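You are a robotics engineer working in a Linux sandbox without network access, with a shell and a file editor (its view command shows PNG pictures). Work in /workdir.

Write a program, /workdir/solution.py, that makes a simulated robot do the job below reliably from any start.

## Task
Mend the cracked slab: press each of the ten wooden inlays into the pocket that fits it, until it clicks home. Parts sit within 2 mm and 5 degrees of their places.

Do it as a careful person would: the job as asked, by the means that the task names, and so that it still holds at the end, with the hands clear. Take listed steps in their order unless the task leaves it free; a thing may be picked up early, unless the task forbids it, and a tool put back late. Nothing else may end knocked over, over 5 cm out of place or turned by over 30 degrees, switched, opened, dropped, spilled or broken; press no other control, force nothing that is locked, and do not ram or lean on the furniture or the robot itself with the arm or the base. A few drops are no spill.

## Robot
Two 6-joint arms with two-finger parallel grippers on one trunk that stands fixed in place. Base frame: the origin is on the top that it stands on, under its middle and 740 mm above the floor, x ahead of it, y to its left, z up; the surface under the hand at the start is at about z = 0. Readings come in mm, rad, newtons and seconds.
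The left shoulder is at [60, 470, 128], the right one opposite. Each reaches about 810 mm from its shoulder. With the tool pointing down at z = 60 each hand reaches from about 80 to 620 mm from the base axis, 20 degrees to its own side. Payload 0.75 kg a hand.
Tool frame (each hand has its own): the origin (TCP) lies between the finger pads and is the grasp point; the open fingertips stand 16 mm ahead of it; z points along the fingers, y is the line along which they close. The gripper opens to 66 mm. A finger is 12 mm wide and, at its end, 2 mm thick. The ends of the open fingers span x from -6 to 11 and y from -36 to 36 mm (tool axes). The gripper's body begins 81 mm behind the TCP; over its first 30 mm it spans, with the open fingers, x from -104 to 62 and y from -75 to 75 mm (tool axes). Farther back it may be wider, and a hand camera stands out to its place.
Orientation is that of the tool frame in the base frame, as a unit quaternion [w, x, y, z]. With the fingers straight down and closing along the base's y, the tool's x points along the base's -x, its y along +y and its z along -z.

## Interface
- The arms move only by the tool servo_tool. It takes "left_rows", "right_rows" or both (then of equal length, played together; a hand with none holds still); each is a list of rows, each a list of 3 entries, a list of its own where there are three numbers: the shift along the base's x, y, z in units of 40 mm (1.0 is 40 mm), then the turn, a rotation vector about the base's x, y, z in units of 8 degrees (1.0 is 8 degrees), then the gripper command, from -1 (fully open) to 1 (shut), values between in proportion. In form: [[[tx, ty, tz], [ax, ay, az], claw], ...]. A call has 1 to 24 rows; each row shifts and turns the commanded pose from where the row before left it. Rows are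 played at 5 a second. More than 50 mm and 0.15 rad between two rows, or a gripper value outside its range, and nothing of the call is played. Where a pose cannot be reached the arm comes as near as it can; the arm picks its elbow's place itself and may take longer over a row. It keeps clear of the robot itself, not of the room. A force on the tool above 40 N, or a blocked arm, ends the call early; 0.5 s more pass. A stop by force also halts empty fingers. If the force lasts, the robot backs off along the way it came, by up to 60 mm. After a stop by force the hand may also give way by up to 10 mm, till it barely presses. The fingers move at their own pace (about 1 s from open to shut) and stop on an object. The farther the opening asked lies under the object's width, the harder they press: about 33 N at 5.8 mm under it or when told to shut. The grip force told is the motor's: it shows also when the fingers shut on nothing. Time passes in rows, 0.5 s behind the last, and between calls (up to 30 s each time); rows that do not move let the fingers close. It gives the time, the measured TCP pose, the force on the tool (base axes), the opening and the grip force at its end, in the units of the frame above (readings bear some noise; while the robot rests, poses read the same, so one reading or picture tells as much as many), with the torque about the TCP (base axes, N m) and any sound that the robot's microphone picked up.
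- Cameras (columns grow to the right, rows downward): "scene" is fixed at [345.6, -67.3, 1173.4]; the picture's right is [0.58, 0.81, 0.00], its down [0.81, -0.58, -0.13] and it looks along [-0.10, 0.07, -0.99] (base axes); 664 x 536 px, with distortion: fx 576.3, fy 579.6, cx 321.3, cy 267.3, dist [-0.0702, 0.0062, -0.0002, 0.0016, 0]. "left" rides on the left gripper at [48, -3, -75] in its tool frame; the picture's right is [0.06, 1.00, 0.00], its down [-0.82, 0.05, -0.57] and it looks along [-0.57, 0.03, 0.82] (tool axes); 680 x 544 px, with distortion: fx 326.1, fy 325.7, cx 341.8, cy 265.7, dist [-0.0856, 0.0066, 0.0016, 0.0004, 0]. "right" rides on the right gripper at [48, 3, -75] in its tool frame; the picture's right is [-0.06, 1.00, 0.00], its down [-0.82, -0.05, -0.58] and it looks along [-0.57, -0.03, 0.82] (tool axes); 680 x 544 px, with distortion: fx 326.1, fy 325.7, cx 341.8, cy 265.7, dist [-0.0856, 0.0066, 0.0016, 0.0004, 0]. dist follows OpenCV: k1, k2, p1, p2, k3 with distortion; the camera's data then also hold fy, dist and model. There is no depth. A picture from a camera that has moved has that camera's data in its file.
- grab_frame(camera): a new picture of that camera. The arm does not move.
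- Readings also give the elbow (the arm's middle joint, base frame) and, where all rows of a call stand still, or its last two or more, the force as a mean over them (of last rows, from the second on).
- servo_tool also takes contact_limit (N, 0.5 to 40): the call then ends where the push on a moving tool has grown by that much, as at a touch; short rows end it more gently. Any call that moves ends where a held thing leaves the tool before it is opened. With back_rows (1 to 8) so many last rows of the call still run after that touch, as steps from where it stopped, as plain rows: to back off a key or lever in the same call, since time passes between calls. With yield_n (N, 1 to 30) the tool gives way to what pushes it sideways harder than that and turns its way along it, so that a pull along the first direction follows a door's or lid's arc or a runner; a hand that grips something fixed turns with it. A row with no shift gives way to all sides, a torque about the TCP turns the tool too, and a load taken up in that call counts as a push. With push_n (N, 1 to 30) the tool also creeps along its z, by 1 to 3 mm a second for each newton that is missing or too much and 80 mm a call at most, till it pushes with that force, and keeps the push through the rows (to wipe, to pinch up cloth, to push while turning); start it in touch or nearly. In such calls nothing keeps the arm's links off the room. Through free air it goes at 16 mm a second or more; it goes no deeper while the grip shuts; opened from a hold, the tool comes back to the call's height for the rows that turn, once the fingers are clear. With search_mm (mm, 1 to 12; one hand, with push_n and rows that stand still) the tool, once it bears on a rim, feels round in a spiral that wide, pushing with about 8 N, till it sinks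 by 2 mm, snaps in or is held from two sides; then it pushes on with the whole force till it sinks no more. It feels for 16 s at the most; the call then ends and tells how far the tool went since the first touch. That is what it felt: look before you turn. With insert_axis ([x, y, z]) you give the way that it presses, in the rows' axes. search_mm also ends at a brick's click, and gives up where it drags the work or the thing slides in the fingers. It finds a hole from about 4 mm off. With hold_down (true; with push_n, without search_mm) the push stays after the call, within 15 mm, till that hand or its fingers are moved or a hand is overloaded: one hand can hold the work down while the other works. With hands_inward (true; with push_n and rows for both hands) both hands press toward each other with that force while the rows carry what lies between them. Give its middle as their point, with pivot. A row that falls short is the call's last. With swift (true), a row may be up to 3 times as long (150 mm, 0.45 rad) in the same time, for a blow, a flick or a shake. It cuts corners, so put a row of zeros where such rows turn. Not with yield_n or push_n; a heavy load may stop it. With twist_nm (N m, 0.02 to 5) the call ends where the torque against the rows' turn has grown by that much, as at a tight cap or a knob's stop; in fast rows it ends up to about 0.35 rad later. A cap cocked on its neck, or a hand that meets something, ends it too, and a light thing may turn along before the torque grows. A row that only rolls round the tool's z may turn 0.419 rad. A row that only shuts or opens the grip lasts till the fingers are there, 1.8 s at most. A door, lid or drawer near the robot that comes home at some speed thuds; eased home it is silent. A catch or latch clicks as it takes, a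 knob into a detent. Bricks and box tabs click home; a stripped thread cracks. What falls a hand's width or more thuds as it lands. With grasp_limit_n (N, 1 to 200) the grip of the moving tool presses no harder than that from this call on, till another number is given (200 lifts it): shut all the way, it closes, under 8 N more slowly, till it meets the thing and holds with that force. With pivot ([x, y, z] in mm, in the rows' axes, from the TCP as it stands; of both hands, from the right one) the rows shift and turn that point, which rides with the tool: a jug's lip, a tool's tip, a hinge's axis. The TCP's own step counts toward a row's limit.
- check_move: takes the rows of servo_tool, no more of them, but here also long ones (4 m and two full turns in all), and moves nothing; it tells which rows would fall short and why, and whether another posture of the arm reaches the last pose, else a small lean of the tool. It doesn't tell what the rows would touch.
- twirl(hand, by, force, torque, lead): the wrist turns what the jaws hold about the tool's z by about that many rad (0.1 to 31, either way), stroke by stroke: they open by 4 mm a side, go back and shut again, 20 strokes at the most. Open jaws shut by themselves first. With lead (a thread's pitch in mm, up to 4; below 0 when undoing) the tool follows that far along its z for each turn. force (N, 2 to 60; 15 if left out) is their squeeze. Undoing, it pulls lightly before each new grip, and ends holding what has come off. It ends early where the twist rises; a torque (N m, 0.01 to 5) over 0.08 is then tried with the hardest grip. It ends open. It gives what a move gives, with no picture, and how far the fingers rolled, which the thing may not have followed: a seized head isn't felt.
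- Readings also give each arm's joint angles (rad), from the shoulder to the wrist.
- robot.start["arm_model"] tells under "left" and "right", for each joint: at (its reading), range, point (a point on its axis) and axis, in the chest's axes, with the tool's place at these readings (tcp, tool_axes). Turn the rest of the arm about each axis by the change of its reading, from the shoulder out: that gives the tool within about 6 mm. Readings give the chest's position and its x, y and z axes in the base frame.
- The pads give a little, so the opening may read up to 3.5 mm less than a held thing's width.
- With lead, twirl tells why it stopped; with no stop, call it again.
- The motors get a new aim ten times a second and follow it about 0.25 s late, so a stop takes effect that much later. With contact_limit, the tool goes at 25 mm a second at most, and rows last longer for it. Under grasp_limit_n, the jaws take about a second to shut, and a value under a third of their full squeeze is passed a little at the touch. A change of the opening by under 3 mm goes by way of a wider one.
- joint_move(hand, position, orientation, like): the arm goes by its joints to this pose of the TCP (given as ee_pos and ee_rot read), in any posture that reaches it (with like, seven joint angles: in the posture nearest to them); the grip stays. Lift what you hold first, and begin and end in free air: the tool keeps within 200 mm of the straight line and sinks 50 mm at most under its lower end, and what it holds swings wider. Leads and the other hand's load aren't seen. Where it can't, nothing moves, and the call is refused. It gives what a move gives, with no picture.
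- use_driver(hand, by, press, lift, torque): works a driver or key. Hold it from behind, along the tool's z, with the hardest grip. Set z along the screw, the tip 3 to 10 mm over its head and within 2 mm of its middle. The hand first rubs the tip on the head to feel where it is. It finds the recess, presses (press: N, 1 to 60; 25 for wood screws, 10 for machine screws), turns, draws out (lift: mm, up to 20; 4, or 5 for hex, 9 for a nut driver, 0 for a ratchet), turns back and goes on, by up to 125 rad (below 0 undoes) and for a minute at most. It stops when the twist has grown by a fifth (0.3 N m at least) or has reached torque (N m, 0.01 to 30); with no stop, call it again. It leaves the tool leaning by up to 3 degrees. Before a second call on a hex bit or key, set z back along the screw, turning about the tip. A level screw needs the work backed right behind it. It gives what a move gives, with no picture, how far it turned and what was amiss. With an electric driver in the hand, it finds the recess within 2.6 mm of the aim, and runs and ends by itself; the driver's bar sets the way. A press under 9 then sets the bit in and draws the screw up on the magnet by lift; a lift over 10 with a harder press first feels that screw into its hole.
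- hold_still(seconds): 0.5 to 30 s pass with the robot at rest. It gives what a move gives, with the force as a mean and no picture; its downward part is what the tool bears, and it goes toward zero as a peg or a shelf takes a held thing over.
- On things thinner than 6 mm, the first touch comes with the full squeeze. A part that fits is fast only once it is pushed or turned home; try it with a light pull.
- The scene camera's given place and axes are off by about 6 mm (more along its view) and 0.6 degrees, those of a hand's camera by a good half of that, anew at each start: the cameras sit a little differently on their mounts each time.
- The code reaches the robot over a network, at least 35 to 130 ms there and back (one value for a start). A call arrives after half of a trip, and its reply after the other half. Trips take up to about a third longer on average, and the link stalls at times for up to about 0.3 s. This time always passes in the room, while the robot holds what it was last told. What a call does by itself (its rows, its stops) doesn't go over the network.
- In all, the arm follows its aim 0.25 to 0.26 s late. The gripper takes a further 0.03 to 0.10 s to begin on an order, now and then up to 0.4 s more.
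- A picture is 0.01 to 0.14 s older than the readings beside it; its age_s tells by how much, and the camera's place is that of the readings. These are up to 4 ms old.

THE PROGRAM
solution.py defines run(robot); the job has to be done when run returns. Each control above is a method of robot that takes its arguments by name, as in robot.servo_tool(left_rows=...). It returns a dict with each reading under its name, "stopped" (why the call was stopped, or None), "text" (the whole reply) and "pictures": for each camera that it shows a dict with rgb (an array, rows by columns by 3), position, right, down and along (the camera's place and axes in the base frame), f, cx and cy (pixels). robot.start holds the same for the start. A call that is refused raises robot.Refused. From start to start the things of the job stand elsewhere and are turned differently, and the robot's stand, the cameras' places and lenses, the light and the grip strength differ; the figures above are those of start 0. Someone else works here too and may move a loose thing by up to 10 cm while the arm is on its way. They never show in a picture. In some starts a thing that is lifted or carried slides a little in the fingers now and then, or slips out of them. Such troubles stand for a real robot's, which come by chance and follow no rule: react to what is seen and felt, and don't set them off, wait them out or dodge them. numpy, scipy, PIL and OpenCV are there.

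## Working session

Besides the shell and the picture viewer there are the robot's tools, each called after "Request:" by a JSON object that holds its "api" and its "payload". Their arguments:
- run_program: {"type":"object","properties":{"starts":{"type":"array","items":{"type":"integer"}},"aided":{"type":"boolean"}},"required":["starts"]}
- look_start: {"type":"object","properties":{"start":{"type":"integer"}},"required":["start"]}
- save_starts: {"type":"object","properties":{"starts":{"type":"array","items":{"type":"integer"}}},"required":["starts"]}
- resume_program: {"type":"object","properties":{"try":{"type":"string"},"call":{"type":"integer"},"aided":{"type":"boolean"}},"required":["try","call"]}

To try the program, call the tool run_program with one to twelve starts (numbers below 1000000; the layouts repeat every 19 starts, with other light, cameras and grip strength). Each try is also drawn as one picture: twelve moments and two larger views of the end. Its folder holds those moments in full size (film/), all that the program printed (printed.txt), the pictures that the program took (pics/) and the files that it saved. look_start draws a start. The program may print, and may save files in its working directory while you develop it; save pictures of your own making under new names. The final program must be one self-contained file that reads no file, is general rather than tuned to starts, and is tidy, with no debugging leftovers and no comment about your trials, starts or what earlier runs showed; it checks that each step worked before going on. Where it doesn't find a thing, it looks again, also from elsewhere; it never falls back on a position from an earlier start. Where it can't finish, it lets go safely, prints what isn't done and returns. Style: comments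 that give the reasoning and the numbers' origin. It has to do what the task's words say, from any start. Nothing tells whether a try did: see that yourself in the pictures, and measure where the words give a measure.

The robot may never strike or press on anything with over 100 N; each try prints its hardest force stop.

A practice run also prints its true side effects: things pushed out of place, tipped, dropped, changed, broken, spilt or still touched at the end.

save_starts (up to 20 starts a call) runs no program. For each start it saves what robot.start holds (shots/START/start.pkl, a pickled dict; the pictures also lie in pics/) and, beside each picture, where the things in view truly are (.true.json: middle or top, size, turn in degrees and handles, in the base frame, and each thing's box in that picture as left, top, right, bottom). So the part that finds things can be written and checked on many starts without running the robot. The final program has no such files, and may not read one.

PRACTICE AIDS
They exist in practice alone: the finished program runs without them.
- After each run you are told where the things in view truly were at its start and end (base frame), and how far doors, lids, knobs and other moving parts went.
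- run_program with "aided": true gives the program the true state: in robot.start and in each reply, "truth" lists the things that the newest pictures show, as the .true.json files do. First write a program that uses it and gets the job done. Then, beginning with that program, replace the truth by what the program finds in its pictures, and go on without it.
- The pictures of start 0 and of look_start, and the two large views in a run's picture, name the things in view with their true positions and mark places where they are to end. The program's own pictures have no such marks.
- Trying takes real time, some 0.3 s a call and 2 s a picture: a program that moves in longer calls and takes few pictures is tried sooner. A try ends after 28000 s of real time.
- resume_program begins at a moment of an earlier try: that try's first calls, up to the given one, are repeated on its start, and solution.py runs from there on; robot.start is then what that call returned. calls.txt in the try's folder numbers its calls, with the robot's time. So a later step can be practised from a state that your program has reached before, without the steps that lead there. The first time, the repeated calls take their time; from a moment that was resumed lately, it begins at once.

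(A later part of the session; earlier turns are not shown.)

```bash
cd /workdir; cat arm.py; cat plan.py
```

```text
from vis import *
from devlog import say, checkpoint, record

# ---------------------------------------------------------------------------
# One arm: its kinematics, the error of its readings, and its moves
# ---------------------------------------------------------------------------
JOINTS = [0, 1, 3, 4, 5, 6]    # the third entry of the readings is no joint
OPEN = 66.0
DOWN = pose(turn=(0, np.pi, 0))    # fingers down, closing along y
# How far a joint's aim may stray before friction lets it follow, from slow sweeps.
SLIDING = np.array([4.5, 9, 5, 1, 1, 3]) / 1000
STICKING = np.array([7, 13, 10, 6, 6, 8]) / 1000
JITTER = 0.001     # a joint that is moved at all stops about this far off
WRIST = np.array([0, 0, -200.0])    # where the last three axes meet, in the tool's frame
FULL_REACH = 590.0    # of the wrist: links of 306 and 300 mm, the elbow 25 degrees short of straight


class Trouble(Exception):
    """A step did not go as planned; the main loop takes stock and goes on."""


def pose_from(position, quaternion):
    w, x, y, z = quaternion
    return pose(position, Rotation.from_quat([x, y, z, w]).as_rotvec())


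def shifted(T, shift):
    return pose(shift) @ T


def backed(tool, distance):
    """The tool drawn back along its fingers."""
    return tool @ pose((0, 0, -distance))


def between(A, B, share):
    """The pose that far on the straight way from A to B."""
    T = pose(turn=share * turn_of(B @ inv(A))) @ A
    T[:3, 3] = A[:3, 3] + share * (B[:3, 3] - A[:3, 3])
    return T


def gap(A, B):
    """Shift and turn, in the base's axes, that take pose B to pose A."""
    return np.r_[A[:3, 3] - B[:3, 3], turn_of(A @ inv(B))]


class Chain:
    def __init__(self, start, side):
        model = start["arm_model"][side]
        chest = pose(start["chest position"])
        self.at = np.array(model["at"])[JOINTS]
        self.range = np.array(model["range"])[JOINTS]
        self.points = apply(chest, np.array(model["point"])[JOINTS])
        self.axes = unit(np.array(model["axis"], float)[JOINTS])
        self.tool = chest @ pose(model["tcp"], Rotation.from_matrix(np.array(model["tool_axes"]).T).as_rotvec())

    def forward(self, q):
        """The tool's pose at these joint angles, and its Jacobian."""
        turns = Rotation.from_rotvec(self.axes * (q - self.at)[:, None]).as_matrix()
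        T, points, axes = np.eye(4), [], []
        for R, point, axis in zip(turns, self.points, self.axes):
            points.append(apply(T, point))
            axes.append(T[:3, :3] @ axis)
            step = np.eye(4)
            step[:3, :3], step[:3, 3] = R, point - R @ point
            T = T @ step
        T = T @ self.tool
        return T, np.vstack([np.cross(axes, T[:3, 3] - np.array(points)).T, np.array(axes).T])

    def inverse(self, goal, q):
        """Joint angles near q that reach the goal, or None."""
        q = np.array(q, float)
        for _ in range(40):
            T, J = self.forward(q)
            step = np.linalg.solve(J + 1e-9 * np.eye(6), gap(goal, T))
            q += step * min(1, 0.4 / max(np.abs(step).max(), 1e-9))
            if np.abs(step).max() < 1e-5:
                return q
        return None


class Arm:
    # The readings' error: six joint offsets, a shift and turn in the base's axes and
    # a shift and turn in the tool's. This fits the slab's pictures to 0.3 mm, 0.1 degrees.
    ERROR_SPREAD = np.r_[np.array([2, 1, 1, 3.5, 2, 3]) * DEG, [15, 15, 6], [0.7 * DEG] * 3, [1.5] * 3, [0.5 * DEG] * 3]

    def __init__(self, robot, side):
        self.robot, self.side = robot, side
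        self.sign = 1 if side == "left" else -1
        self.chain = Chain(robot.start, side)
        self.take(robot.start)
        self.aim = self.read
        self.lead = np.zeros(6)    # how far each joint's aim is ahead of the joint
        self.grip = OPEN
        self.nominal_mount = inv(self.read) @ View(robot.start["pictures"][side]).told
        self.mount = self.nominal_mount
        self.error = np.zeros(18)
        self.sightings = []
        self.held = None           # the inlay in the fingers, with its pose in the tool's frame
        self.sounds = ""

    def take(self, reply):
        side = self.side
        self.reply = reply
        self.read = pose_from(reply[side + "_ee_pos"], reply[side + "_ee_rot"])
        # The pose is told more finely than the joint angles are.
        q = np.array(reply[side + "_joint angles"])[JOINTS]
        T, J = self.chain.forward(q)
        self.q = q + np.clip(np.linalg.lstsq(J, gap(self.read, T), rcond=None)[0], -0.005, 0.005)
        self.opening = reply[side + "_gripper_width"]
        self.force = np.array(reply[side + "_wrist_force"])

    # -- where the tool truly is

    def corrected(self, read, q, error=None):
        e = self.error if error is None else error
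        T = self.chain.forward(q + e[:6])[0] @ inv(self.chain.forward(q)[0]) @ read @ pose(e[12:15], e[15:])
        T[:3, :3] = pose(turn=e[9:12])[:3, :3] @ T[:3, :3]
        return shifted(T, e[6:9])

    @property
    def tool(self):
        return self.corrected(self.read, self.q)

    def learn(self, sighting, tool):
        """Refit the readings' error with one more true pose of the tool."""
        self.sightings.append((*sighting, tool))
        noise = np.r_[[0.4] * 3, [0.12 * DEG] * 3]

        def misses(e):
            return np.concatenate([gap(self.corrected(read, q, e), seen) / noise
                                   for read, q, seen in self.sightings])

        e = self.error
        for _ in range(3):
            r = misses(e)
            J = np.array([(misses(e + d) - r) * 1e3 for d in np.diag(self.ERROR_SPREAD) * 1e-3]).T
            weight = np.repeat(1 / (1 + (r.reshape(-1, 6) ** 2).mean(1) / 9), 6)
            step = np.linalg.solve(J.T @ (J * weight[:, None]) + np.eye(18),
                                   -J.T @ (weight * r) - e / self.ERROR_SPREAD)
            e = e + step * self.ERROR_SPREAD
        self.error = e

    @property
    def shoulder(self):
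        return self.chain.points[1] + self.error[6:9]

    def joints_for(self, tool):
        """Joint readings at which the tool truly has this pose; None if there are no good ones."""
        e = self.error
        T = shifted(tool, -e[6:9])
        T[:3, :3] = pose(turn=-e[9:12])[:3, :3] @ T[:3, :3]
        T = T @ inv(pose(e[12:15], e[15:]))
        out = apply(T, WRIST) - self.chain.points[1]
        seed = np.array([-self.sign * np.arctan2(out[1], out[0]), 0.3, 1.6, 0, 1.2, 0])
        seeded, J = self.chain.forward(seed)
        seed[5] = turn_of(T @ inv(seeded)) @ J[3:, 5]
        q = self.chain.inverse(T, seed)
        if q is None:
            return None
        q = q - e[:6]
        q[5] = (q[5] + np.pi) % (2 * np.pi) - np.pi
        # Clear of the joints' stops, of a straight elbow and of a straight wrist.
        inside = (q > self.chain.range[:, 0] + 0.08) & (q < self.chain.range[:, 1] - 0.08)
        return q if inside.all() and q[2] > 0.5 and q[4] > 0.3 and abs(q[3]) < 1.5 else None

    def within_reach(self, tool):
        """The pose, drawn level towards the shoulder as far as need be."""
        out = apply(tool, WRIST) - self.shoulder
        excess = np.linalg.norm(out[:2]) - np.sqrt(FULL_REACH ** 2 - out[2] ** 2)
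        return shifted(tool, np.r_[-max(excess, 0) * unit(out[:2]), 0])

    def way(self, tools):
        """Joint angles along the way through these poses; None if there is no such way.

        The first and last joints turn evenly and the rest goes straight, so that
        long ways bend round the shoulder and the wrist never winds past its stop.
        """
        knots = [self.q]
        for tool in tools:
            start, goal = knots[-1], self.joints_for(tool)
            if goal is None:
                return None
            spin = (goal - start) * (1, 0, 0, 0, 0, 1)
            A, B = self.chain.forward(start)[0], self.chain.forward(goal - spin)[0]
            n = int(np.linalg.norm(gap(A, B)[:3]) / 30 + np.abs(goal - start).max() / 0.15) + 1
            q = start
            for s in np.arange(1, n + 1) / n:
                q = self.chain.inverse(between(A, B, s), q)
                if q is None:
                    return None
                knots.append(q + s * spin)
        return np.array(knots)

    # -- moves

    def play(self, aims, grip=None, **options):
        """Send the aim through these poses (in the readings' frame), a row each."""
        if grip is not None:
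            self.grip = grip
        claw = float(np.clip(1 - 2 * self.grip / OPEN, -1, 1))
        for first in range(0, len(aims), 24):
            rows = []
            for aim in aims[first:first + 24]:
                step = gap(aim, self.aim)
                rows.append([(step[:3] / 40).tolist(), (step[3:] / (8 * DEG)).tolist(), claw])
                self.aim = aim
            self.take(self.robot.servo_tool(**{self.side + "_rows": rows}, **options))
            self.sounds += "".join(line for line in self.reply["text"].splitlines() if line.startswith("heard"))
            if self.reply["stopped"]:
                raise Trouble(self.reply["stopped"])

    def drive(self, joints, grip=None, **options):
        """Move the aims through these joint angles.

        Sag and earlier stops leave the robot's aim unknown by some millimetres, so each
        move starts afresh from the readings and from the lead that friction allows.
        """
        before, last = self.q, self.q + self.lead
        self.aim = self.chain.forward(last)[0]
        self.play([self.chain.forward(q)[0] for q in joints], grip, **options)
        for q in joints:
            self.lead, last = np.clip(self.lead + q - last, -SLIDING, SLIDING), q
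        self.lead = np.where(np.abs(self.q - before) > 3 * STICKING, self.lead,
                             np.clip(last - self.q, -STICKING, STICKING))

    def follow(self, knots, grip=None, speed=35.0):
        """Move along a way at so many mm a row, with each aim leading its joint."""
        poses = [self.chain.forward(q)[0] for q in knots]
        steps = np.array([gap(B, A) for A, B in zip(poses, poses[1:])])
        rows = np.r_[0, np.cumsum(np.maximum(np.linalg.norm(steps[:, :3], axis=1) / speed,
                                             np.linalg.norm(steps[:, 3:], axis=1) / 0.11) + 1e-6)]
        ticks = np.linspace(0, rows[-1], int(rows[-1]) + 2)
        path = np.array([np.interp(ticks, rows, column) for column in knots.T]).T
        aims, lead = [], self.lead
        for last, q in zip(path, path[1:]):
            lead = np.where(np.abs(q - last) > 0.001, np.sign(q - last) * SLIDING, lead)
            aims.append(q + lead)
        self.drive(aims + aims[-1:], grip)

    def go(self, tool, grip=None, speed=30.0):
        knots = self.way([tool])
        if knots is None:
            raise Trouble("out of reach")
        self.follow(knots, grip, speed)

    def stay(self, rows, grip=None, **options):
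        self.play([self.aim] * rows, grip, **options)

    def nudge(self, miss, tolerance):
        """Take up a small miss of the tool (base axes) with as few joints as will do."""
        J = self.chain.forward(self.q)[1] / tolerance[:, None]
        miss = miss / tolerance
        best = None
        for moving in itertools.product((False, True), repeat=6):
            moving = np.array(moving)
            step = np.zeros(6)
            # Each step comes out about a third wrong, so large ones that cancel are no use.
            A, doubt = J[:, moving], (J[:, moving] ** 2).sum(0)
            step[moving] = np.linalg.solve(A.T @ A + np.diag(0.06 * doubt), A.T @ miss)
            cost = (((miss - J @ step) ** 2).sum() + doubt @ (JITTER ** 2 + 0.06 * step[moving] ** 2)
                    + 0.3 * moving.sum())
            if best is None or cost < best[0]:
                best = cost, step
        step = best[1]
        way = np.sign(step)
        lead = np.where(way == 0, 0.6 * self.lead, way * np.maximum(way * self.lead, 0.8 * SLIDING) + 0.6 * step)
        self.drive([self.q + lead] * 2)

    def settle(self, tool, tolerance, tries=8):
        for i in range(tries):
            miss = gap(tool, self.tool)
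            if (np.abs(miss) < tolerance).all():
                say('      settled',i,np.round(miss/np.r_[1,1,1,DEG,DEG,DEG],1))
                return True
            self.nudge(miss, tolerance)
        say('      unsettled',np.round(gap(tool, self.tool)/np.r_[1,1,1,DEG,DEG,DEG],1))
        return False

    def look(self):
        view = View(self.robot.grab_frame(camera=self.side)["pictures"][self.side])
        view.blocked = view.cover([apply(inv(self.mount), s) for s in finger_solids(self.opening)], 5)
        view.sighting = (view.told @ inv(self.nominal_mount), self.q)
        view.camera = self.corrected(*view.sighting) @ self.mount
        return view
from arm import *

# ---------------------------------------------------------------------------
# What is known of the table, and where the hand fits
# ---------------------------------------------------------------------------
PROUD = INLAY_HEIGHT - POCKET_DEPTH
GRIP_DEPTH = 7.5      # of the fingertips below the inlay's top; 10 mm stay above the slab
CRUISE = SLAB_TOP + PROUD + 18    # the arm may sag 6 mm below its way


def lattice(*spans):
    """Points at most 25 mm apart that fill a box."""
    return np.array(list(itertools.product(*(np.linspace(a, b, int((b - a) / 25) + 2) for a, b in spans))))


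# The hand in the tool's frame: rail, motor, camera and wrist, as the pictures show them.
BODY = np.concatenate([lattice((-35, 35), (-74, 74), (-105, -81)), lattice((-110, -40), (-30, 30), (-150, -81)),
                       lattice((41, 65), (-24, 24), (-110, -70)), lattice((-36, 36), (-36, 36), (-210, -140))])


def finger_points(opening):
    rings = [(16, -2, 8, 2.4), (8, -5, 9.5, 5.7), (0, -8, 11, 9), (-12, -12, 13.5, 14),
             (-24, -17, 16, 19), (-56, -29, 23, 32)]    # z, from x, to x, thickness
    return np.array([(x, side * (opening / 2 + y), z) for z, x0, x1, thickness in rings
                     for x in (x0, x1) for y in (0, thickness) for side in (-1, 1)])


def inlay_points(kind):
    return np.array([(x * kind.length / 2, y * kind.width / 2, 0) for x in np.linspace(-1, 1, 5) for y in (-1, 1)])


def placed(poses, points):
    """The points under each of many poses."""
    return points @ poses[:, :3, :3].transpose(0, 2, 1) + poses[:, None, :3, 3]


def symmetries(kind):
    """The turns that leave an inlay's shape as it is."""
    return np.array([pose(turn=(0, 0, a * DEG)) for a in range(0, 360, 15 if kind.round else 180)])


class Room:
    def __init__(self, arms):
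        self.arms = arms
        self.slab = None
        self.borders = None    # the table's least and greatest x and y
        self.loose = []
        self.seated = []

    @property
    def missing(self):
        return [kind for kind in KINDS if kind not in self.seated]

    def fixed_clearance(self, points):
        """Distance of points from the wall at the table's far edge and from the robot's stand."""
        middle = np.mean([arm.shoulder[:2] for arm in self.arms], axis=0)
        # Uprights as x and y, radius and height: the trunk, its foot, each arm's plate and column.
        uprights = [(middle + (-80, 0), 22, 2000), (middle + (-75, 0), 52, 35)]
        for arm in self.arms:
            uprights += [(arm.shoulder[:2] + (-15, 0), 100, 25), (arm.shoulder[:2], 70, 200)]
        gaps = [np.maximum(np.linalg.norm(points[..., :2] - xy, axis=-1) - radius, points[..., 2] - top)
                for xy, radius, top in uprights]
        return np.min(gaps + [self.borders[1][0] - 10 - points[..., 0]], axis=0)

    def clearance(self, points, skip=None):
        """Distance of points from everything that stands on the table."""
        z = points[..., 2]
        gaps = [self.fixed_clearance(points),
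                np.maximum(beyond_slab(apply(inv(self.slab), points)), z - SLAB_TOP - PROUD)]
        for piece in self.loose:
            if piece is not skip:
                beyond = np.abs(apply(inv(piece.T), points)[..., :2]) - (piece.kind.length / 2, piece.kind.width / 2)
                gaps.append(np.maximum(beyond.max(-1), z - INLAY_HEIGHT))
        return np.min(gaps, axis=0)

    def strain(self, arm, tools):
        """Cost of the stretch: the straighter the arm, the more it sags."""
        reach = np.linalg.norm(placed(tools, WRIST[None])[:, 0] - arm.shoulder, axis=1)
        return np.where(reach > FULL_REACH, np.inf, (np.maximum(reach - 530, 0) / 28) ** 2)

    def effort(self, arm, tools, fingers=None, skip=None):
        """Cost of tool poses for stretch and crowding; infinite where they won't do."""
        cost = self.strain(arm, tools)
        near = np.isfinite(cost)
        if near.any():
            body = placed(tools[near], BODY)
            room = np.minimum(self.clearance(body), body[..., 2]).min(1)
            cost[near] += np.where(room < 8, np.inf, (np.maximum(38 - room, 0) / 10) ** 2)
            if fingers is not None:
                room = self.clearance(placed(tools[near], fingers), skip).min(1)
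                cost[near] += np.where(room < -3, np.inf, (np.maximum(10 - room, 0) / 3) ** 2)
        return cost

    def note(self, view, found, tolerance):
        """Bring the list of loose inlays up to date with what a picture shows."""
        table = view.colours[0]
        found, kept = list(found), []
        for old in self.loose:
            new = min(found, key=lambda piece: np.linalg.norm(piece.middle - old.middle), default=None)
            distance = np.inf if new is None else np.linalg.norm(new.middle - old.middle)
            pixels = view.pixels(old.middle + lifted(old.kind.outline()[:, ::-1] * 0.2, 0))
            if distance < 25:
                found.remove(new)
                kept.append(old if old.sharp and not new.sharp and distance < tolerance else new)
            elif not (view.shows(pixels).all() and table[tuple(pixels.astype(int).T[::-1])].all()):
                kept.append(old)    # hidden, but not seen to be gone
        self.loose = kept + found


# ---------------------------------------------------------------------------
# Choosing a grasp, a way into the pocket, or a place to hand the inlay over
# ---------------------------------------------------------------------------
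MOST_LEAN = 20      # degrees, for pressing in; the fingertips' corners then still clear the slab


@dataclass
class Grasp:
    cost: float
    arm: Arm
    piece: Piece
    tool: np.ndarray      # the tool's pose in the inlay's frame, before the fingers shut
    held: np.ndarray      # the inlay's pose in the tool's frame, after it
    opening: float


def grip_pose(lean, roll=0):
    """The tool in an inlay's frame: fingers across the waist, leaning along the length."""
    tip = INLAY_HEIGHT - GRIP_DEPTH + 5 * abs(np.sin(lean * DEG))    # the tip is 10 mm wide
    return pose((0, 0, tip), (roll * DEG, 0, 0)) @ pose(turn=(0, lean * DEG, 0)) @ DOWN @ pose(-TIP)


def cheapest(arm, tools, costs):
    """Index and cost of the best pose that the joints allow."""
    for i in np.argsort(costs)[:12]:
        if np.isfinite(costs[i]) and arm.joints_for(tools[i]) is not None:
            return i, costs[i]
    return None, np.inf


def plan_seating(room, arm, kind, held, shunned=()):
    """The best way round for a held inlay in its pocket: its pose on the slab's top, and the cost."""
    places = pose((*kind.pocket, 0)) @ symmetries(kind)
    tools = room.slab @ places @ inv(held)
    costs = room.effort(arm, tools) + room.strain(arm, pose((0, 0, 25)) @ tools) / 4
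    i, cost = cheapest(arm, tools, costs + aversion(tools, shunned))
    return (None if i is None else places[i]), cost


def seating_cost(room, arm, kind):
    """What it costs this arm to seat an inlay that it has grasped well."""
    return min(plan_seating(room, arm, kind, inv(grip_pose(lean)))[1] + (lean / 12) ** 2 for lean in (0, -14, 14))


def relay_cost(room, kind):
    """What it costs to set an inlay down and let the better placed arm seat it."""
    return 9 + min(seating_cost(room, arm, kind) for arm in room.arms)


def aversion(tools, shunned):
    """Cost that makes a new attempt differ from those that failed."""
    cost = np.zeros(len(tools))
    for failed in shunned:
        near = np.linalg.norm(tools[:, :3, 3] - failed[:3, 3], axis=1) < 40
        cost += 6 * near * np.exp(-((tools[:, :3, :3] - failed[:3, :3]) ** 2).sum((1, 2)) / 0.15)
    return cost


def plan_grasp(room, arm, piece, shunned=()):
    """The arm's best grasp of an inlay, counting what must follow; None if there is none.

    Beyond the plain reach the tool leans outward. The jaws then also come in askew,
    and turn the inlay into line as they shut.
    """
    kind, best = piece.kind, None
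    relay = relay_cost(room, kind)
    plain = [(lean, 0, 0) for lean in (0, -7, 7, -14, 14, -MOST_LEAN, MOST_LEAN)]
    steep = [(lean, 0, 0) for lean in (-28, 28, -35, 35)]
    askew = [] if kind.round else [(lean, roll, skew) for lean in (0, -20, 20, -28, 28, -35, 35)
                                   for roll in (0, -12, 12) for skew in (0, -18, 18, -35, 35) if roll or skew]
    for lean, roll, skew in plain + steep + askew:
        cost = (lean / 12) ** 2 + (roll / 5) ** 2 + (skew / 12) ** 2
        if best is not None and cost + relay * ((lean, roll, skew) not in plain) >= best.cost:
            continue
        opening = max(kind.waist + 20, kind.round * kind.width + 15) + 0.55 * abs(skew)
        turns = symmetries(kind) @ pose(turn=(0, 0, skew * DEG)) @ grip_pose(lean, roll)
        tools = piece.T @ turns
        i, effort = cheapest(arm, tools, room.effort(arm, tools, finger_points(opening), piece)
                             + aversion(tools, shunned))
        if i is None:
            continue
        held = inv(grip_pose(lean))
        onward = plan_seating(room, arm, kind, held)[1] if (lean, roll, skew) in plain else np.inf
        cost += effort + min(onward, relay)
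        if best is None or cost < best.cost:
            best = Grasp(cost, arm, piece, turns[i], held, opening)
    return best


def plan_set_down(room, arm, kind, held):
    """A free place on the table from which an upright grasp leads into the pocket."""
    upright = grip_pose(0)
    spots = lattice((90, 600), (-450, 450))
    spots = spots[room.clearance(lifted(spots, 0)) > kind.width / 2 + 15]
    places = np.tile([pose(turn=(0, 0, a * DEG)) for a in range(0, 360, 20)], (len(spots), 1, 1))
    places[:, :2, 3] = np.repeat(spots, 18, axis=0)
    leaning = [grip_pose(lean) for lean in (-14, 14)]

    def onward(places, cost_of):
        return np.min([cost_of(other, places @ grip) + extra + min(seating[other], 100)
                       for other in room.arms for grip, extra in zip([upright] + leaning, (0, 2, 2))], axis=0)

    seating = {other: seating_cost(room, other, kind) for other in room.arms}
    fingers = finger_points(kind.width + 20)
    free = room.clearance(placed(places, inlay_points(kind))).min(1)
    costs = (np.where(free < 10, np.inf, (np.maximum(30 - free, 0) / 8) ** 2)
             + np.linalg.norm(places[:, :3, 3] - arm.tool[:3, 3], axis=1) / 300)
    rough = costs + room.strain(arm, places @ inv(held)) + onward(places, room.strain)
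    short = np.argsort(rough)[:250]
    places, tools = places[short], places[short] @ inv(held)
    costs = (costs[short] + room.effort(arm, tools, fingers)
             + onward(places, lambda other, grips: room.effort(other, grips, fingers)))
    i, _ = cheapest(arm, tools, costs)
    return None if i is None else places[i]


def plan_way(room, arm, goal):
    """Joint angles of a way to the goal: straight up, across at a safe height, straight down."""
    points = np.concatenate([finger_points(arm.opening), BODY]
                            + ([apply(arm.held.T, inlay_points(arm.held.kind))] if arm.held else []))

    def raised(tool):
        return arm.within_reach(shifted(tool, (0, 0, max(CRUISE - apply(tool, points)[:, 2].min(), 0))))

    def drawn_in(tool):
        # Within this patch the hand may turn freely, clear of trunk, shoulder and wall.
        out = tool[:2, 3] - arm.shoulder[:2]
        xy = arm.shoulder[:2] + unit(out) * np.clip(np.linalg.norm(out), 300, 420)
        return arm.within_reach(shifted(tool, np.r_[np.maximum(xy, (230, -np.inf)) - tool[:2, 3], 10]))

    def margin(knots):
        tools = np.array([arm.corrected(arm.chain.forward(q)[0], q) for q in knots])
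        return room.fixed_clearance(placed(tools, BODY)).min(1)

    first, last = raised(arm.tool), raised(goal)
    ways = [arm.way([first, *via, last, goal]) for via in ([], [drawn_in(first), drawn_in(last)])]
    ways = [knots for knots in ways if knots is not None]
    if not ways:
        raise Trouble("no way there")
    return max(ways, key=lambda knots: min(margin(knots).min(), *(margin(knots[[0, -1]]) - 3), 30))
```

```bash
cd /workdir; cat job.py
```

```text
from plan import *

# ---------------------------------------------------------------------------
# The job
# ---------------------------------------------------------------------------
# Misses of the tool that may remain (x, y, z in mm, then the turns). An inlay's
# chamfer and its play let it in from 1.3 mm off.
GRASP_TOLERANCE = np.r_[1.6, 1.6, 1.0, 1.5 * DEG, 1.5 * DEG, 2.5 * DEG]
U = np.r_[1, 1, 1, DEG, DEG, DEG]  # dev


def steps(limit, step):
    return np.arange(-int(limit / step), int(limit / step) + 1) * step


def poses_round(x=(0,), y=(0,), z=(0,), pitch=(0,), yaw=(0,)):
    """Every combination of these shifts (mm) and turns (degrees)."""
    turns = np.array([pose(turn=(0, a * DEG, b * DEG)) for a in pitch for b in yaw])
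    poses = np.repeat(turns[None], len(x) * len(y) * len(z), 0)
    poses[:, :, :3, 3] = np.array(list(itertools.product(x, y, z)))[:, None]
    return poses.reshape(-1, 4, 4)


class Job:
    def __init__(self, robot):
        self.robot = robot
        self.arms = [Arm(robot, side) for side in ("left", "right")]
        self.room = Room(self.arms)
        self.scene_camera = None
        self.parked = []
        self.shunned = []      # tool poses at which an attempt failed
        self.attempt = None

    # -- getting about

    def travel(self, arm, goal, grip=None):
        for other in self.arms:
            if other is not arm:
                self.park(other)
        if arm in self.parked:
            self.parked.remove(arm)
        arm.follow(plan_way(self.room, arm, goal), grip)

    def park(self, arm):
        """High in front of its shoulder an arm hides least of the table from the scene camera."""
        if arm not in self.parked:
            arm.follow(plan_way(self.room, arm, pose((*arm.shoulder[:2] + (230, 0), 260)) @ DOWN), speed=44)
            self.parked.append(arm)

    # -- the whole table

    def find_slab(self, view):
        """Take the slab's place from a scene picture, and tell how far it has moved."""
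        room = self.room
        view.camera = self.scene_camera
        fit = fit_slab(view, room.slab, room.seated, spread(3, (0.1, 0.1, 1)), reach=4)
        if fit.share < 0.6:
            fit = max(fit, locate_slab(view, room.seated), key=lambda fit: fit.count)
        say('  scene slab %.2f' % fit.share, gap(view.camera @ fit.T, room.slab) / U)
        if fit.share < 0.35:
            raise Trouble("the slab is not to be seen")
        # From over a metre away its distance is the least sure; it lies on the table.
        seen = view.camera @ fit.T
        sight = seen[:3, 3] - view.camera[:3, 3]
        before, room.slab = room.slab, level(shifted(seen, sight * (SLAB_TOP - seen[2, 3]) / sight[2]), SLAB_TOP)
        return np.linalg.norm(gap(room.slab, before) * (1, 1, 0, 0, 0, SLAB_HALF_LENGTH))

    def scene_view(self):
        return View(self.robot.grab_frame(camera="scene")["pictures"]["scene"])

    def take_bearings(self, view):
        """From here on all places are reckoned from the slab as this scene picture shows it."""
        room = self.room
        fit = locate_slab(view, room.seated)
        room.slab = level(view.told @ fit.T, SLAB_TOP)
        self.scene_camera = view.camera = room.slab @ inv(fit.T)
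        room.borders = np.percentile(view.ground(0)[view.colours[0]], (0.3, 99.7), axis=0)
        say('bearings %.2f' % fit.share, six(room.slab) / U, room.borders.ravel())

    def survey(self):
        for arm in self.arms:
            self.park(arm)
        view, room = self.scene_view(), self.room
        moved = self.find_slab(view)
        room.borders = np.percentile(view.ground(0)[view.colours[0]], (0.3, 99.7), axis=0)
        room.note(view, find_pieces(view, room.slab, room.borders, room.missing), 14)
        say('survey', [(p.kind.name, p.middle[:2].round().tolist(), round(p.likeness, 2)) for p in room.loose])
        return moved

    # -- the readings' error

    def sight(self, arm, view):
        """Learn the tool's true pose from a picture of the slab."""
        slab = self.room.slab
        prior = inv(view.camera) @ slab
        # Unmeasured, the camera is up to 9 degrees and 30 mm off; one sighting halves that.
        across, roll, depth = (16, 9, 12) if not arm.sightings else (8, 6, 6) if len(arm.sightings) < 3 else (4, 0, 0)
        distance = (SLAB_TOP - view.camera[2, 3]) / view.camera[2, 2]
        swings = np.array([pose(np.array([b, -a, 0]) * distance / 2, (a / 2, b / 2, 0))
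                           for a, b in itertools.product(steps(across, 1.3) * DEG, repeat=2)])
        guesses = swings[:, None] @ poses_round(z=steps(depth, 12), yaw=steps(roll, 3)) @ prior
        fit = fit_slab(view, slab, self.room.seated, spread(15, 4), guesses.reshape(-1, 4, 4), 16)
        say('  sight', arm.side, '%.2f %d' % (fit.share, fit.count), gap(slab @ inv(fit.T), view.camera) / U)
        if fit.share > 0.7 and fit.count > 250:
            arm.learn(view.sighting, slab @ inv(fit.T) @ inv(arm.mount))

    def calibrate(self, arm):
        """Look at the slab's nearer half with the hand turned and leant in different ways."""
        arm.sightings, arm.error = [], np.zeros(18)
        slab = self.room.slab
        end = np.sign(slab[:2, 1] @ (arm.shoulder - slab[:3, 3])[:2])
        # Along the slab (mm); the hand's turn, lean and roll (degrees); the camera's distance (mm).
        looks = [(110, 0, 0, 0, 250), (130, -80, 0, 0, 210), (150, 0, 15, 15, 200), (90, 100, -10, 0, 200),
                 (140, 30, 0, 0, 280), (160, -40, 0, -10, 240), (120, 60, 10, 0, 230)]
        for along, yaw, lean, roll, distance in looks:
            if len(arm.sightings) < 4:
                tool = pose(turn=(0, 0, arm.sign * yaw * DEG)) @ pose(turn=(arm.sign * roll * DEG, lean * DEG, 0)) @ DOWN
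                tool = shifted(tool, apply(slab, (0, end * along, 0)) - apply(tool @ arm.mount, (0, 0, distance)))
                self.travel(arm, arm.within_reach(tool))
                self.sight(arm, arm.look())
        return len(arm.sightings) >= 3

    def prepare(self):
        pictures = self.robot.start["pictures"]
        self.take_bearings(View(pictures["scene"]))
        for arm in self.arms:
            fit = find_mount(View(pictures[arm.side]), arm.nominal_mount, arm.opening)
            arm.mount = inv(fit.T)
            say('mount %.2f' % fit.share, six(inv(arm.nominal_mount) @ arm.mount) / U)
        for _ in range(3):
            measured = all(self.calibrate(arm) for arm in self.arms)
            # The measures hold only if the slab has lain still meanwhile.
            if self.survey() < 3 and measured:
                return True
            self.take_bearings(self.scene_view())
        return False

    # -- picking up

    def fit_standing(self, view, kind, T, reach):
        prior = inv(view.camera) @ T
        guesses = prior @ poses_round(steps(reach, 2), steps(reach, 2), yaw=(0,) if kind.round else (-4, 0, 4))
        return fit_inlay(view, kind, prior, spread((6, 6, 3), (1, 1, 6)), guesses)

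    def examine(self, arm, piece):
        """Look at an inlay from above: is it still there, and of the kind that it seemed?"""
        room, view = self.room, arm.look()
        found = [p for p in find_pieces(view, room.slab, room.borders, room.missing) if p.sharp]
        room.note(view, found, 0)
        near = [p for p in room.loose if np.linalg.norm(p.middle - piece.middle) < 25]
        if not near:
            raise Trouble(f"the {piece.kind.name} is no longer there")
        seen = near[0]
        fit = self.fit_standing(view, seen.kind, seen.T, 2 if seen in found else 12)
        say('  examine', seen.kind.name, seen in found, '%.2f %.2f %d' % (seen.likeness, fit.share, fit.count),
            gap(view.camera @ fit.T, piece.T) / U)
        if fit.share < 0.6:
            raise Trouble(f"the {seen.kind.name} does not look as it should")
        seen.T, seen.sharp = upright(view.camera @ fit.T), True
        return seen

    def pick(self, grasp):
        arm, room = grasp.arm, self.room
        self.attempt = grasp.piece.T @ grasp.tool
        self.travel(arm, arm.within_reach(shifted(self.attempt, (0, 0, 70))), OPEN)
        piece = self.examine(arm, grasp.piece)
        grasp = self.choose([piece], arm)
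        if grasp is None or grasp.arm is not arm:
            return
        kind, self.attempt = piece.kind, piece.T @ grasp.tool
        above = arm.within_reach(shifted(self.attempt, (0, 0, 19)))
        grip = min(max(grasp.opening, kind.width + 16), OPEN)
        if np.linalg.norm(gap(above, arm.tool)[3:]) > 20 * DEG:
            self.travel(arm, above, grip)
        else:
            arm.go(above, grip)
        view = arm.look()
        fit = self.fit_standing(view, kind, piece.T, 4)
        say('  close %.2f %d' % (fit.share, fit.count), gap(view.camera @ fit.T, piece.T) / U, gap(arm.tool, above) / U)
        if fit.share < 0.6:
            raise Trouble(f"the {kind.name} has moved")
        piece.T = upright(view.camera @ fit.T)
        tool = piece.T @ grasp.tool
        arm.go(tool, grasp.opening, speed=8)
        arm.settle(tool, GRASP_TOLERANCE, 5)
        if np.abs(gap(tool, arm.tool)[:3]).max() > 3.5:
            raise Trouble(f"the fingers don't get round the {kind.name}")
        arm.stay(1, grip=0)
        say('  shut', arm.opening, kind.waist or kind.width)
        if arm.opening < (kind.waist or kind.width) - 4:
            raise Trouble(f"the fingers missed the {kind.name}")
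        room.loose.remove(piece)
        arm.held = Piece(kind, grasp.held, 1, True)
        arm.go(arm.within_reach(shifted(arm.tool, (0, 0, 22))), speed=10)
        self.fit_held(arm, arm.look(), GREENER)

    def fit_held(self, arm, view, mix):
        """Measure the inlay in the fingers; between the pads it can slide and swing."""
        kind = arm.held.kind
        prior = inv(arm.mount) @ arm.held.T
        pinch = pose((0, 0, INLAY_HEIGHT - GRIP_DEPTH / 2))
        guesses = prior @ pinch @ poses_round(x=steps(6, 1.5), z=steps(4.5, 1.5), pitch=steps(9, 3)) @ inv(pinch)
        cov = carried(pinch) @ spread((2, 0.7, 2), (1, 2.5, 2)) @ carried(pinch).T
        fit = fit_inlay(view, kind, prior, cov, guesses, mix)
        record(self, 'held', arm, view, kind=kind, prior=prior, mix=mix, fit=fit)
        say('  held %.2f %d' % (fit.share, fit.count), six(inv(prior) @ fit.T) / U)
        if fit.share < 0.5:
            raise Trouble(f"the {kind.name} is not well in the fingers")
        arm.held.T = arm.mount @ fit.T

    # -- setting down and pressing in

    def set_down(self, arm):
        room, held = self.room, arm.held
        place = plan_set_down(room, arm, held.kind, held.T)
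        if place is None:
            raise Trouble(f"no room to set the {held.kind.name} down")
        tool = place @ inv(held.T)
        self.travel(arm, arm.within_reach(shifted(tool, (0, 0, 14))))
        arm.go(shifted(tool, (0, 0, -3)), speed=4)
        say('  set down', gap(arm.tool, tool) / U, arm.force)
        room.loose.append(Piece(held.kind, level(arm.tool @ held.T, 0), 1, True))
        self.let_go(arm)

    def let_go(self, arm):
        kind, arm.held = arm.held.kind, None
        arm.stay(1, grip=(kind.waist or kind.width) + 20)
        arm.go(arm.within_reach(shifted(arm.tool, (0, 0, 32))), speed=12)

    def fit_pocket(self, arm, view, kind, slab):
        """The slab's pose as this camera sees it, near one pocket."""
        room, pocket = self.room, pose((*kind.pocket, 0))
        if arm.held:
            view.blocked = view.blocked | SHAPES[kind].cover(view, inv(arm.mount) @ arm.held.T, 4)
        guesses = inv(view.camera) @ slab @ pocket @ poses_round(steps(9, 1.5), steps(9, 1.5), yaw=(-2, 0, 2)) @ inv(pocket)
        fit = fit_slab(view, slab, room.seated, spread(3, 1), guesses)
        say('  slab %.2f %d' % (fit.share, fit.count), gap(view.camera @ fit.T @ pocket, slab @ pocket) / U)
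        if fit.share < 0.5:
            raise Trouble("the slab is not where it was")
        return view.camera @ fit.T

    def seat(self, arm, place):
        room, kind = self.room, arm.held.kind
        slab = room.slab
        tolerance = np.r_[0.5, 0.5, 1.2, 0.8 * DEG, 0.8 * DEG, 180 * DEG if kind.round else 0.4 / (kind.length / 2)]
        tolerance[5] = min(tolerance[5], 3 * DEG)

        def tool_at(height):
            return slab @ pose((0, 0, height)) @ place @ inv(arm.held.T)

        def offset():
            return six(inv(slab @ place) @ arm.tool @ arm.held.T)

        def measure():
            view = arm.look()
            self.fit_held(arm, view, ANY_CHANGE)
            return self.fit_pocket(arm, view, kind, slab)

        self.attempt = tool_at(0)
        self.travel(arm, arm.within_reach(tool_at(24)))
        slab = measure()
        for trial in range(4):
            arm.go(tool_at(4), speed=8)
            if trial == 0:
                slab = measure()
            arm.settle(tool_at(3), tolerance)
            say('  hover', offset() / U)
            arm.go(tool_at(-8), speed=2.5)
            say('  down', offset() / U, arm.force)
            if offset()[2] < -2.5:
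                break
            slab = measure()
            say('  rim', offset() / U)
        else:
            raise Trouble(f"the {kind.name} does not go into its pocket")
        arm.heard_click = False
        arm.go(tool_at(-POCKET_DEPTH - 2), speed=3)
        for force in (12, 20, 30):
            if not arm.heard_click:
                arm.stay(6, push_n=force)
                say('  push', force, offset() / U, arm.force, arm.heard_click)
        self.let_go(arm)
        say('  released', offset_dev(arm, slab, place))
        if arm.heard_click:
            room.seated.append(kind)

    # -- the main loop

    def choose(self, pieces, busy):
        """The cheapest grasp; changing arms takes a little longer."""
        grasps = [plan_grasp(self.room, arm, piece, self.shunned) for piece in pieces for arm in self.arms]
        return min(filter(None, grasps), key=lambda grasp: grasp.cost + 1.5 * (grasp.arm is not busy), default=None)

    def deliver(self, arm):
        room, held = self.room, arm.held
        place, cost = plan_seating(room, arm, held.kind, held.T, self.shunned)
        tips = apply(inv(held.T), finger_points(0)[:8])
        fit_to_seat = tips[:, 2].min() > 9 and abs(held.T[2, 2]) > np.cos((MOST_LEAN + 4) * DEG)
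        say('deliver', held.kind.name, '%.1f' % cost, tips[:, 2].min().round(1))
        if fit_to_seat and cost < relay_cost(room, held.kind):
            self.seat(arm, place)
        else:
            self.set_down(arm)

    def step(self):
        room = self.room
        holding = [arm for arm in self.arms if arm.held]
        if holding:
            return self.deliver(holding[0])
        for piece in room.loose:
            if piece.kind in room.seated:
                piece.kind = min(room.missing, key=lambda kind: abs(kind.length - piece.kind.length))
                piece.sharp = False
        grasp = self.choose(room.loose, next((arm for arm in self.arms if arm not in self.parked), None))
        if grasp is None:
            raise Trouble("no inlay within reach")
        say('pick', grasp.piece.kind.name, grasp.arm.side, '%.1f' % grasp.cost, grasp.piece.middle[:2], 'call', self.robot.n)
        self.pick(grasp)

    def recover(self):
        if self.attempt is not None:
            self.shunned.append(self.attempt)
            self.attempt = None
        for arm in self.arms:
            if arm.held and arm.opening < (arm.held.kind.waist or arm.held.kind.width) - 4:
                arm.held = None
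            if not arm.held and arm not in self.parked:
                arm.stay(1, grip=max(arm.grip, 35))
        self.survey()

    def work(self):
        troubles = 0
        while self.room.missing and troubles < 8:
            try:
                checkpoint(self)  # dev
                self.step()
            except Trouble as trouble:
                print("Trouble:", trouble)
                troubles += 1
                self.recover()


def upright(T):
    """The pose stood upright; its height stays as this arm's camera measured it."""
    middle = pose((0, 0, INLAY_HEIGHT / 2))
    return level(T @ middle, (T @ middle)[2, 3]) @ inv(middle)


def offset_dev(arm, slab, place):
    return apply(inv(slab @ place) @ arm.tool, TIP)


def run(robot):
    job = Job(robot)
    if job.prepare():
        job.work()
    for arm in job.arms:
        job.park(arm)
    print("Not done:", [kind.name for kind in job.room.missing])
```

```bash
cd /workdir; cat devlog.py; cat dev_solution.py; cat lay.py; cat tp.py; cat t4.py
```

```text
import pickle,time,numpy as np,copy,os,sys,zlib
np.set_printoptions(precision=1,suppress=True,linewidth=200)
class Spy:
    """logs every call, appending to log.pkl"""
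    def __init__(s,robot,n=0):
        s.r=robot; s.start=robot.start; s.Refused=robot.Refused; s.n=n; s.f=open('log.pkl','wb'); pickle.dump((n,'start',{},robot.start),s.f)
    def __getattr__(s,name):
        f=getattr(s.r,name)
        def call(**kw):
            r=f(**kw); s.n+=1
            pickle.dump((s.n,name,kw,r),s.f); s.f.flush()
            extra=[l for l in r['text'].split('\n') if l.startswith('heard') or 'short' in l or 'reach' in l]
            if extra or r['stopped']: print('    #%d'%s.n,r.get('clock'),r['stopped'] or '',extra)
            return r
        return call
def read_log(d):
    out=[]
    with open(d+'/log.pkl','rb') as f:
        while True:
            try: out.append(pickle.load(f))
            except EOFError: return out
def draw(v,*things,name=None,zoom=1):
    import cv2
    from vis import apply
    im=cv2.resize(v.rgb[...,::-1].astype('u1'),None,fx=zoom,fy=zoom,interpolation=cv2.INTER_CUBIC)
    for (T,e),c in zip(things,[(0,0,255),(255,255,0),(0,255,0),(255,0,255)]*3):
        px=v.project(apply(T,e.at))
        for p in px[v.shows(px)]: cv2.circle(im,(round((p[0]+.5)*zoom-.5),round((p[1]+.5)*zoom-.5)),0 if zoom<2 else 1,c,-1)
    if name: cv2.imwrite(name,im)
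    return im
def say(*a): print(*a,flush=True)
SAVE=True
def checkpoint(job):
    if not SAVE: return
    r=job.robot; job.robot=None
    for a in job.arms: a.robot=None
    with open('states.pkl','ab') as f: pickle.dump((r.n,pickle.dumps(job)),f)
    attach(job,r)
def attach(job,r):
    job.robot=r
    for a in job.arms: a.robot=r
def states(d):
    out={}
    with open(d+'/states.pkl','rb') as f:
        while True:
            try: n,b=pickle.load(f); out[n]=b
            except EOFError: return out
def record(job,what,arm,view,**kw):
    with open('records.pkl','ab') as f:
        pickle.dump(dict(n=job.robot.n,what=what,side=arm.side if arm else 'scene',opening=arm and arm.opening,mount=arm and arm.mount,camera=view.camera,slab=job.room.slab,seated=list(job.room.seated),borders=job.room.borders,**kw),f)
def records(d,what=None):
    from vis import View,inv,apply,finger_solids
    pics={n:r['pictures'] for n,name,kw,r in read_log(d) if name=='grab_frame'}
    with open(d+'/records.pkl','rb') as f:
        while True:
            try: r=pickle.load(f)
            except EOFError: return
            if what and r['what'] not in what: continue
            v=View(pics[r['n']][r['side']]); v.camera=r['camera']
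            if r['side']!='scene': v.blocked=v.cover([apply(inv(r['mount']),s) for s in finger_solids(r['opening'])],5)
            r['view']=v; yield r
class Replay:
    class Refused(Exception): pass
    def __init__(s,d): s.log=read_log(d); s.start=s.log[0][3]; s.n=s.log[0][0]; s.i=0
    def __getattr__(s,name):
        def call(**kw):
            s.i+=1; s.n+=1; assert s.log[s.i][1]==name,(s.n,name); return s.log[s.i][3]
        return call
import sys; sys.path.insert(0,'/workdir')
import job, devlog
def run(robot):
    job.run(devlog.Spy(robot))
import json,numpy as np,cv2,pickle
from vis import *
def truth(s):
    out={}
    for c in('scene','left','right'):
        for t in json.load(open(f'/workdir/shots/{s}/pics/000_{c}.true.json'))['things']:
            out[name(t)]=t
    return out
def name(t):
    if 'slab' in t['name']: return 'slab'
    return ('round %d'%round(t['size'][0]) if 'round' in t['name'] else 'butterfly %d'%round(max(t['size'][:2])))
def ortho(v,z=0,S=0.42):
    X,Y=np.meshgrid(np.arange(-150,900,1/S),np.arange(-800,800,1/S),indexing='ij')
    px=v.project(apply(inv(v.told),np.stack([X,Y,0*X+z],-1))).astype('f4')
    im=cv2.remap(v.rgb[...,::-1].astype('u1'),px,None,cv2.INTER_LINEAR)
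    for x in range(-100,900,100):
        for y in range(-700,800,100): cv2.circle(im,(int((y+800)*S),int((x+150)*S)),2 if x*y else 3,(0,0,255) if x*y else (255,255,0),-1)
    return im
if __name__=='__main__':
  ims=[]
  for s in range(19):
    d=pickle.load(open(f'shots/{s}/start.pkl','rb')); v=View(d['pictures']['scene'])
    if s in (0,2,5,8,12,17): ims.append(ortho(v))
    T=truth(s); sl=T.pop('slab')['centre']; txt=[]
    for n,t in T.items():
        x,y,_=t['centre']; sh=np.array([60,470*np.sign(y)]); o=np.array([x,y])-sh; r=np.hypot(*o)
        off=(t['yaw']-90-np.degrees(np.arctan2(o[1],o[0]))+90)%180-90
        nm=n[0]+n[-2:]
        if r>565 or r<170: txt.append('%s(%d,%d) r%d off%d'%(nm,x,y,r,off))
        if np.hypot(x,y)<135: txt.append('%s POLE(%d,%d) axis%d'%(nm,x,y,(t['yaw']-90+90)%180-90))
    print(s,sl[:2],len(T),v.told[:3,3],txt)
  cv2.imwrite('v/a.png',np.vstack([np.hstack(ims[:3]),np.hstack(ims[3:])]))
"""planner alone, with the true places"""
from lay import *
from plan import *
import time,sys
np.set_printoptions(precision=0,suppress=True,linewidth=200)
class R: pass
KN={k.name:k for k in KINDS}
for s in map(int,sys.argv[1:]) if sys.argv[1:] else range(19):
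  r=R(); r.start=pickle.load(open(f'shots/{s}/start.pkl','rb')); arms=[Arm(r,h) for h in('left','right')]
  room=Room(arms); T=truth(s); sl=T.pop('slab')['centre']; room.slab=pose((*sl[:2],30)); room.borders=np.array([[-100,sl[1]-650],[sl[0]+377,sl[1]+650]])
  room.loose=[Piece(KN[n],pose((*t['centre'][:2],0),(0,0,(t['yaw']-90)*DEG)),1,True) for n,t in T.items()]
  out=[]; t0=time.time(); worst=99
  def mv(a,goal):
      global worst
      try: k=plan_way(room,a,goal)
      except Trouble: out.append('NOWAY'); k=np.array([a.joints_for(goal)])
      tools=np.array([a.chain.forward(q)[0] for q in k]); worst=min(worst,room.fixed_clearance(placed(tools,BODY)).min())
      a.q=k[-1]; a.read=tools[-1]
  while room.loose and len(out)<25:
    G=[g for g in (plan_grasp(room,a,p) for p in room.loose for a in arms) if g]
    if not G: out.append('STUCK %s'%[(p.kind.name,p.middle) for p in room.loose]); break
    g=min(G,key=lambda g:g.cost); a=g.arm; k=g.piece.kind; tool=g.piece.T@g.tool
    mv(a,a.within_reach(shifted(tool,(0,0,70)))); mv(a,tool); room.loose.remove(g.piece); a.held=Piece(k,g.held,1,True)
    lean=np.degrees(np.arcsin(g.held[0,2])); pl,c=plan_seating(room,a,k,g.held); odd=np.degrees(np.linalg.norm(turn_of(inv(g.tool)@inv(g.held)@inv(g.held)@g.held))) 
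    txt='%s%s%s:%.0f'%(a.side[0].upper(),k.name[0],k.name[-2:],g.cost)+('/l%.0f'%lean if abs(lean)>1 else '')+('/o%.0f'%g.opening if g.opening>k.waist+21 and not k.round else '')
    if c<relay_cost(room,k) and abs(lean)<21: room.seated.append(k); mv(a,shifted(room.slab@pl@inv(g.held),(0,0,25)))
    else:
        pl=plan_set_down(room,a,k,g.held)
        if pl is None: out.append(txt+' NOSPOT'); break
        room.loose.append(Piece(k,pl,1,True)); txt+='>(%d,%d)'%tuple(pl[:2,3]); mv(a,pl@inv(g.held))
    a.held=None; out.append(txt)
  print(s,len(out),'%.0fs'%(time.time()-t0),'gap%.0f'%worst,' '.join(out))
from job import *
from devlog import *
import sys
ims=[]; ref=None
for r in records(sys.argv[1],['held']):
    v,kind=r['view'],r['kind']; F=[walls_of(apply(inv(r['mount']),s)) for s in finger_solids(r['opening'])]
    pinch = pose((0, 0, INLAY_HEIGHT - GRIP_DEPTH / 2)); C=lambda a,b: carried(pinch) @ spread(a,b) @ carried(pinch).T
    prior=r['prior'] if r['mix']==GREENER else ref
    G=prior @ pinch @ poses_round(x=steps(6, 1.5), z=steps(4.5, 1.5), pitch=steps(9, 3)) @ inv(pinch)
    if r['mix']==GREENER:
        f=fit_inlay(v,kind,prior,C((2,.7,2),(1,2.5,2)),G,GREENER,8,F); ref=f.T
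        print(r['n'],kind.name,'%.2f %d'%(f.share,f.count),six(inv(prior)@f.T)/U,'old',six(inv(prior)@r['fit'].T)/U,(np.sqrt(np.diag(f.cov))/U).round(2).tolist())
    else:
        f=fit_inlay(v,kind,prior,C((2,.2,2),(.3,2.5,.3)),G,ANY_CHANGE,5,F); g=fit_inlay(v,kind,prior,C(.05,.1),None,ANY_CHANGE,1.5,F)
        h=[fit_inlay(v,kind,prior@d,C(.05,.1),None,ANY_CHANGE,1.5,F).count for d in (pose((1,0,0)),pose((0,0,-1)),pinch@pose(turn=(0,2*DEG,0))@inv(pinch))]
        print('    ',r['n'],'%.2f %d'%(f.share,f.count),six(inv(prior)@f.T)/U,'still %.2f %d'%(g.share,g.count),h)
    if kind.name in('butterfly 64','round 16'):
        e=SHAPES[kind].seen_from(inv(f.T)[:3,3],r['mix']); e=e.pick(~hides(F,apply(f.T,e.at),np.zeros(3),1.2)); v.blocked*=0
        ims.append(draw(v,(f.T,e),zoom=2)[260:860,530:850])
cv2.imwrite('v/a.png',np.hstack([ims[0],ims[2],ims[3],ims[4]]))
```

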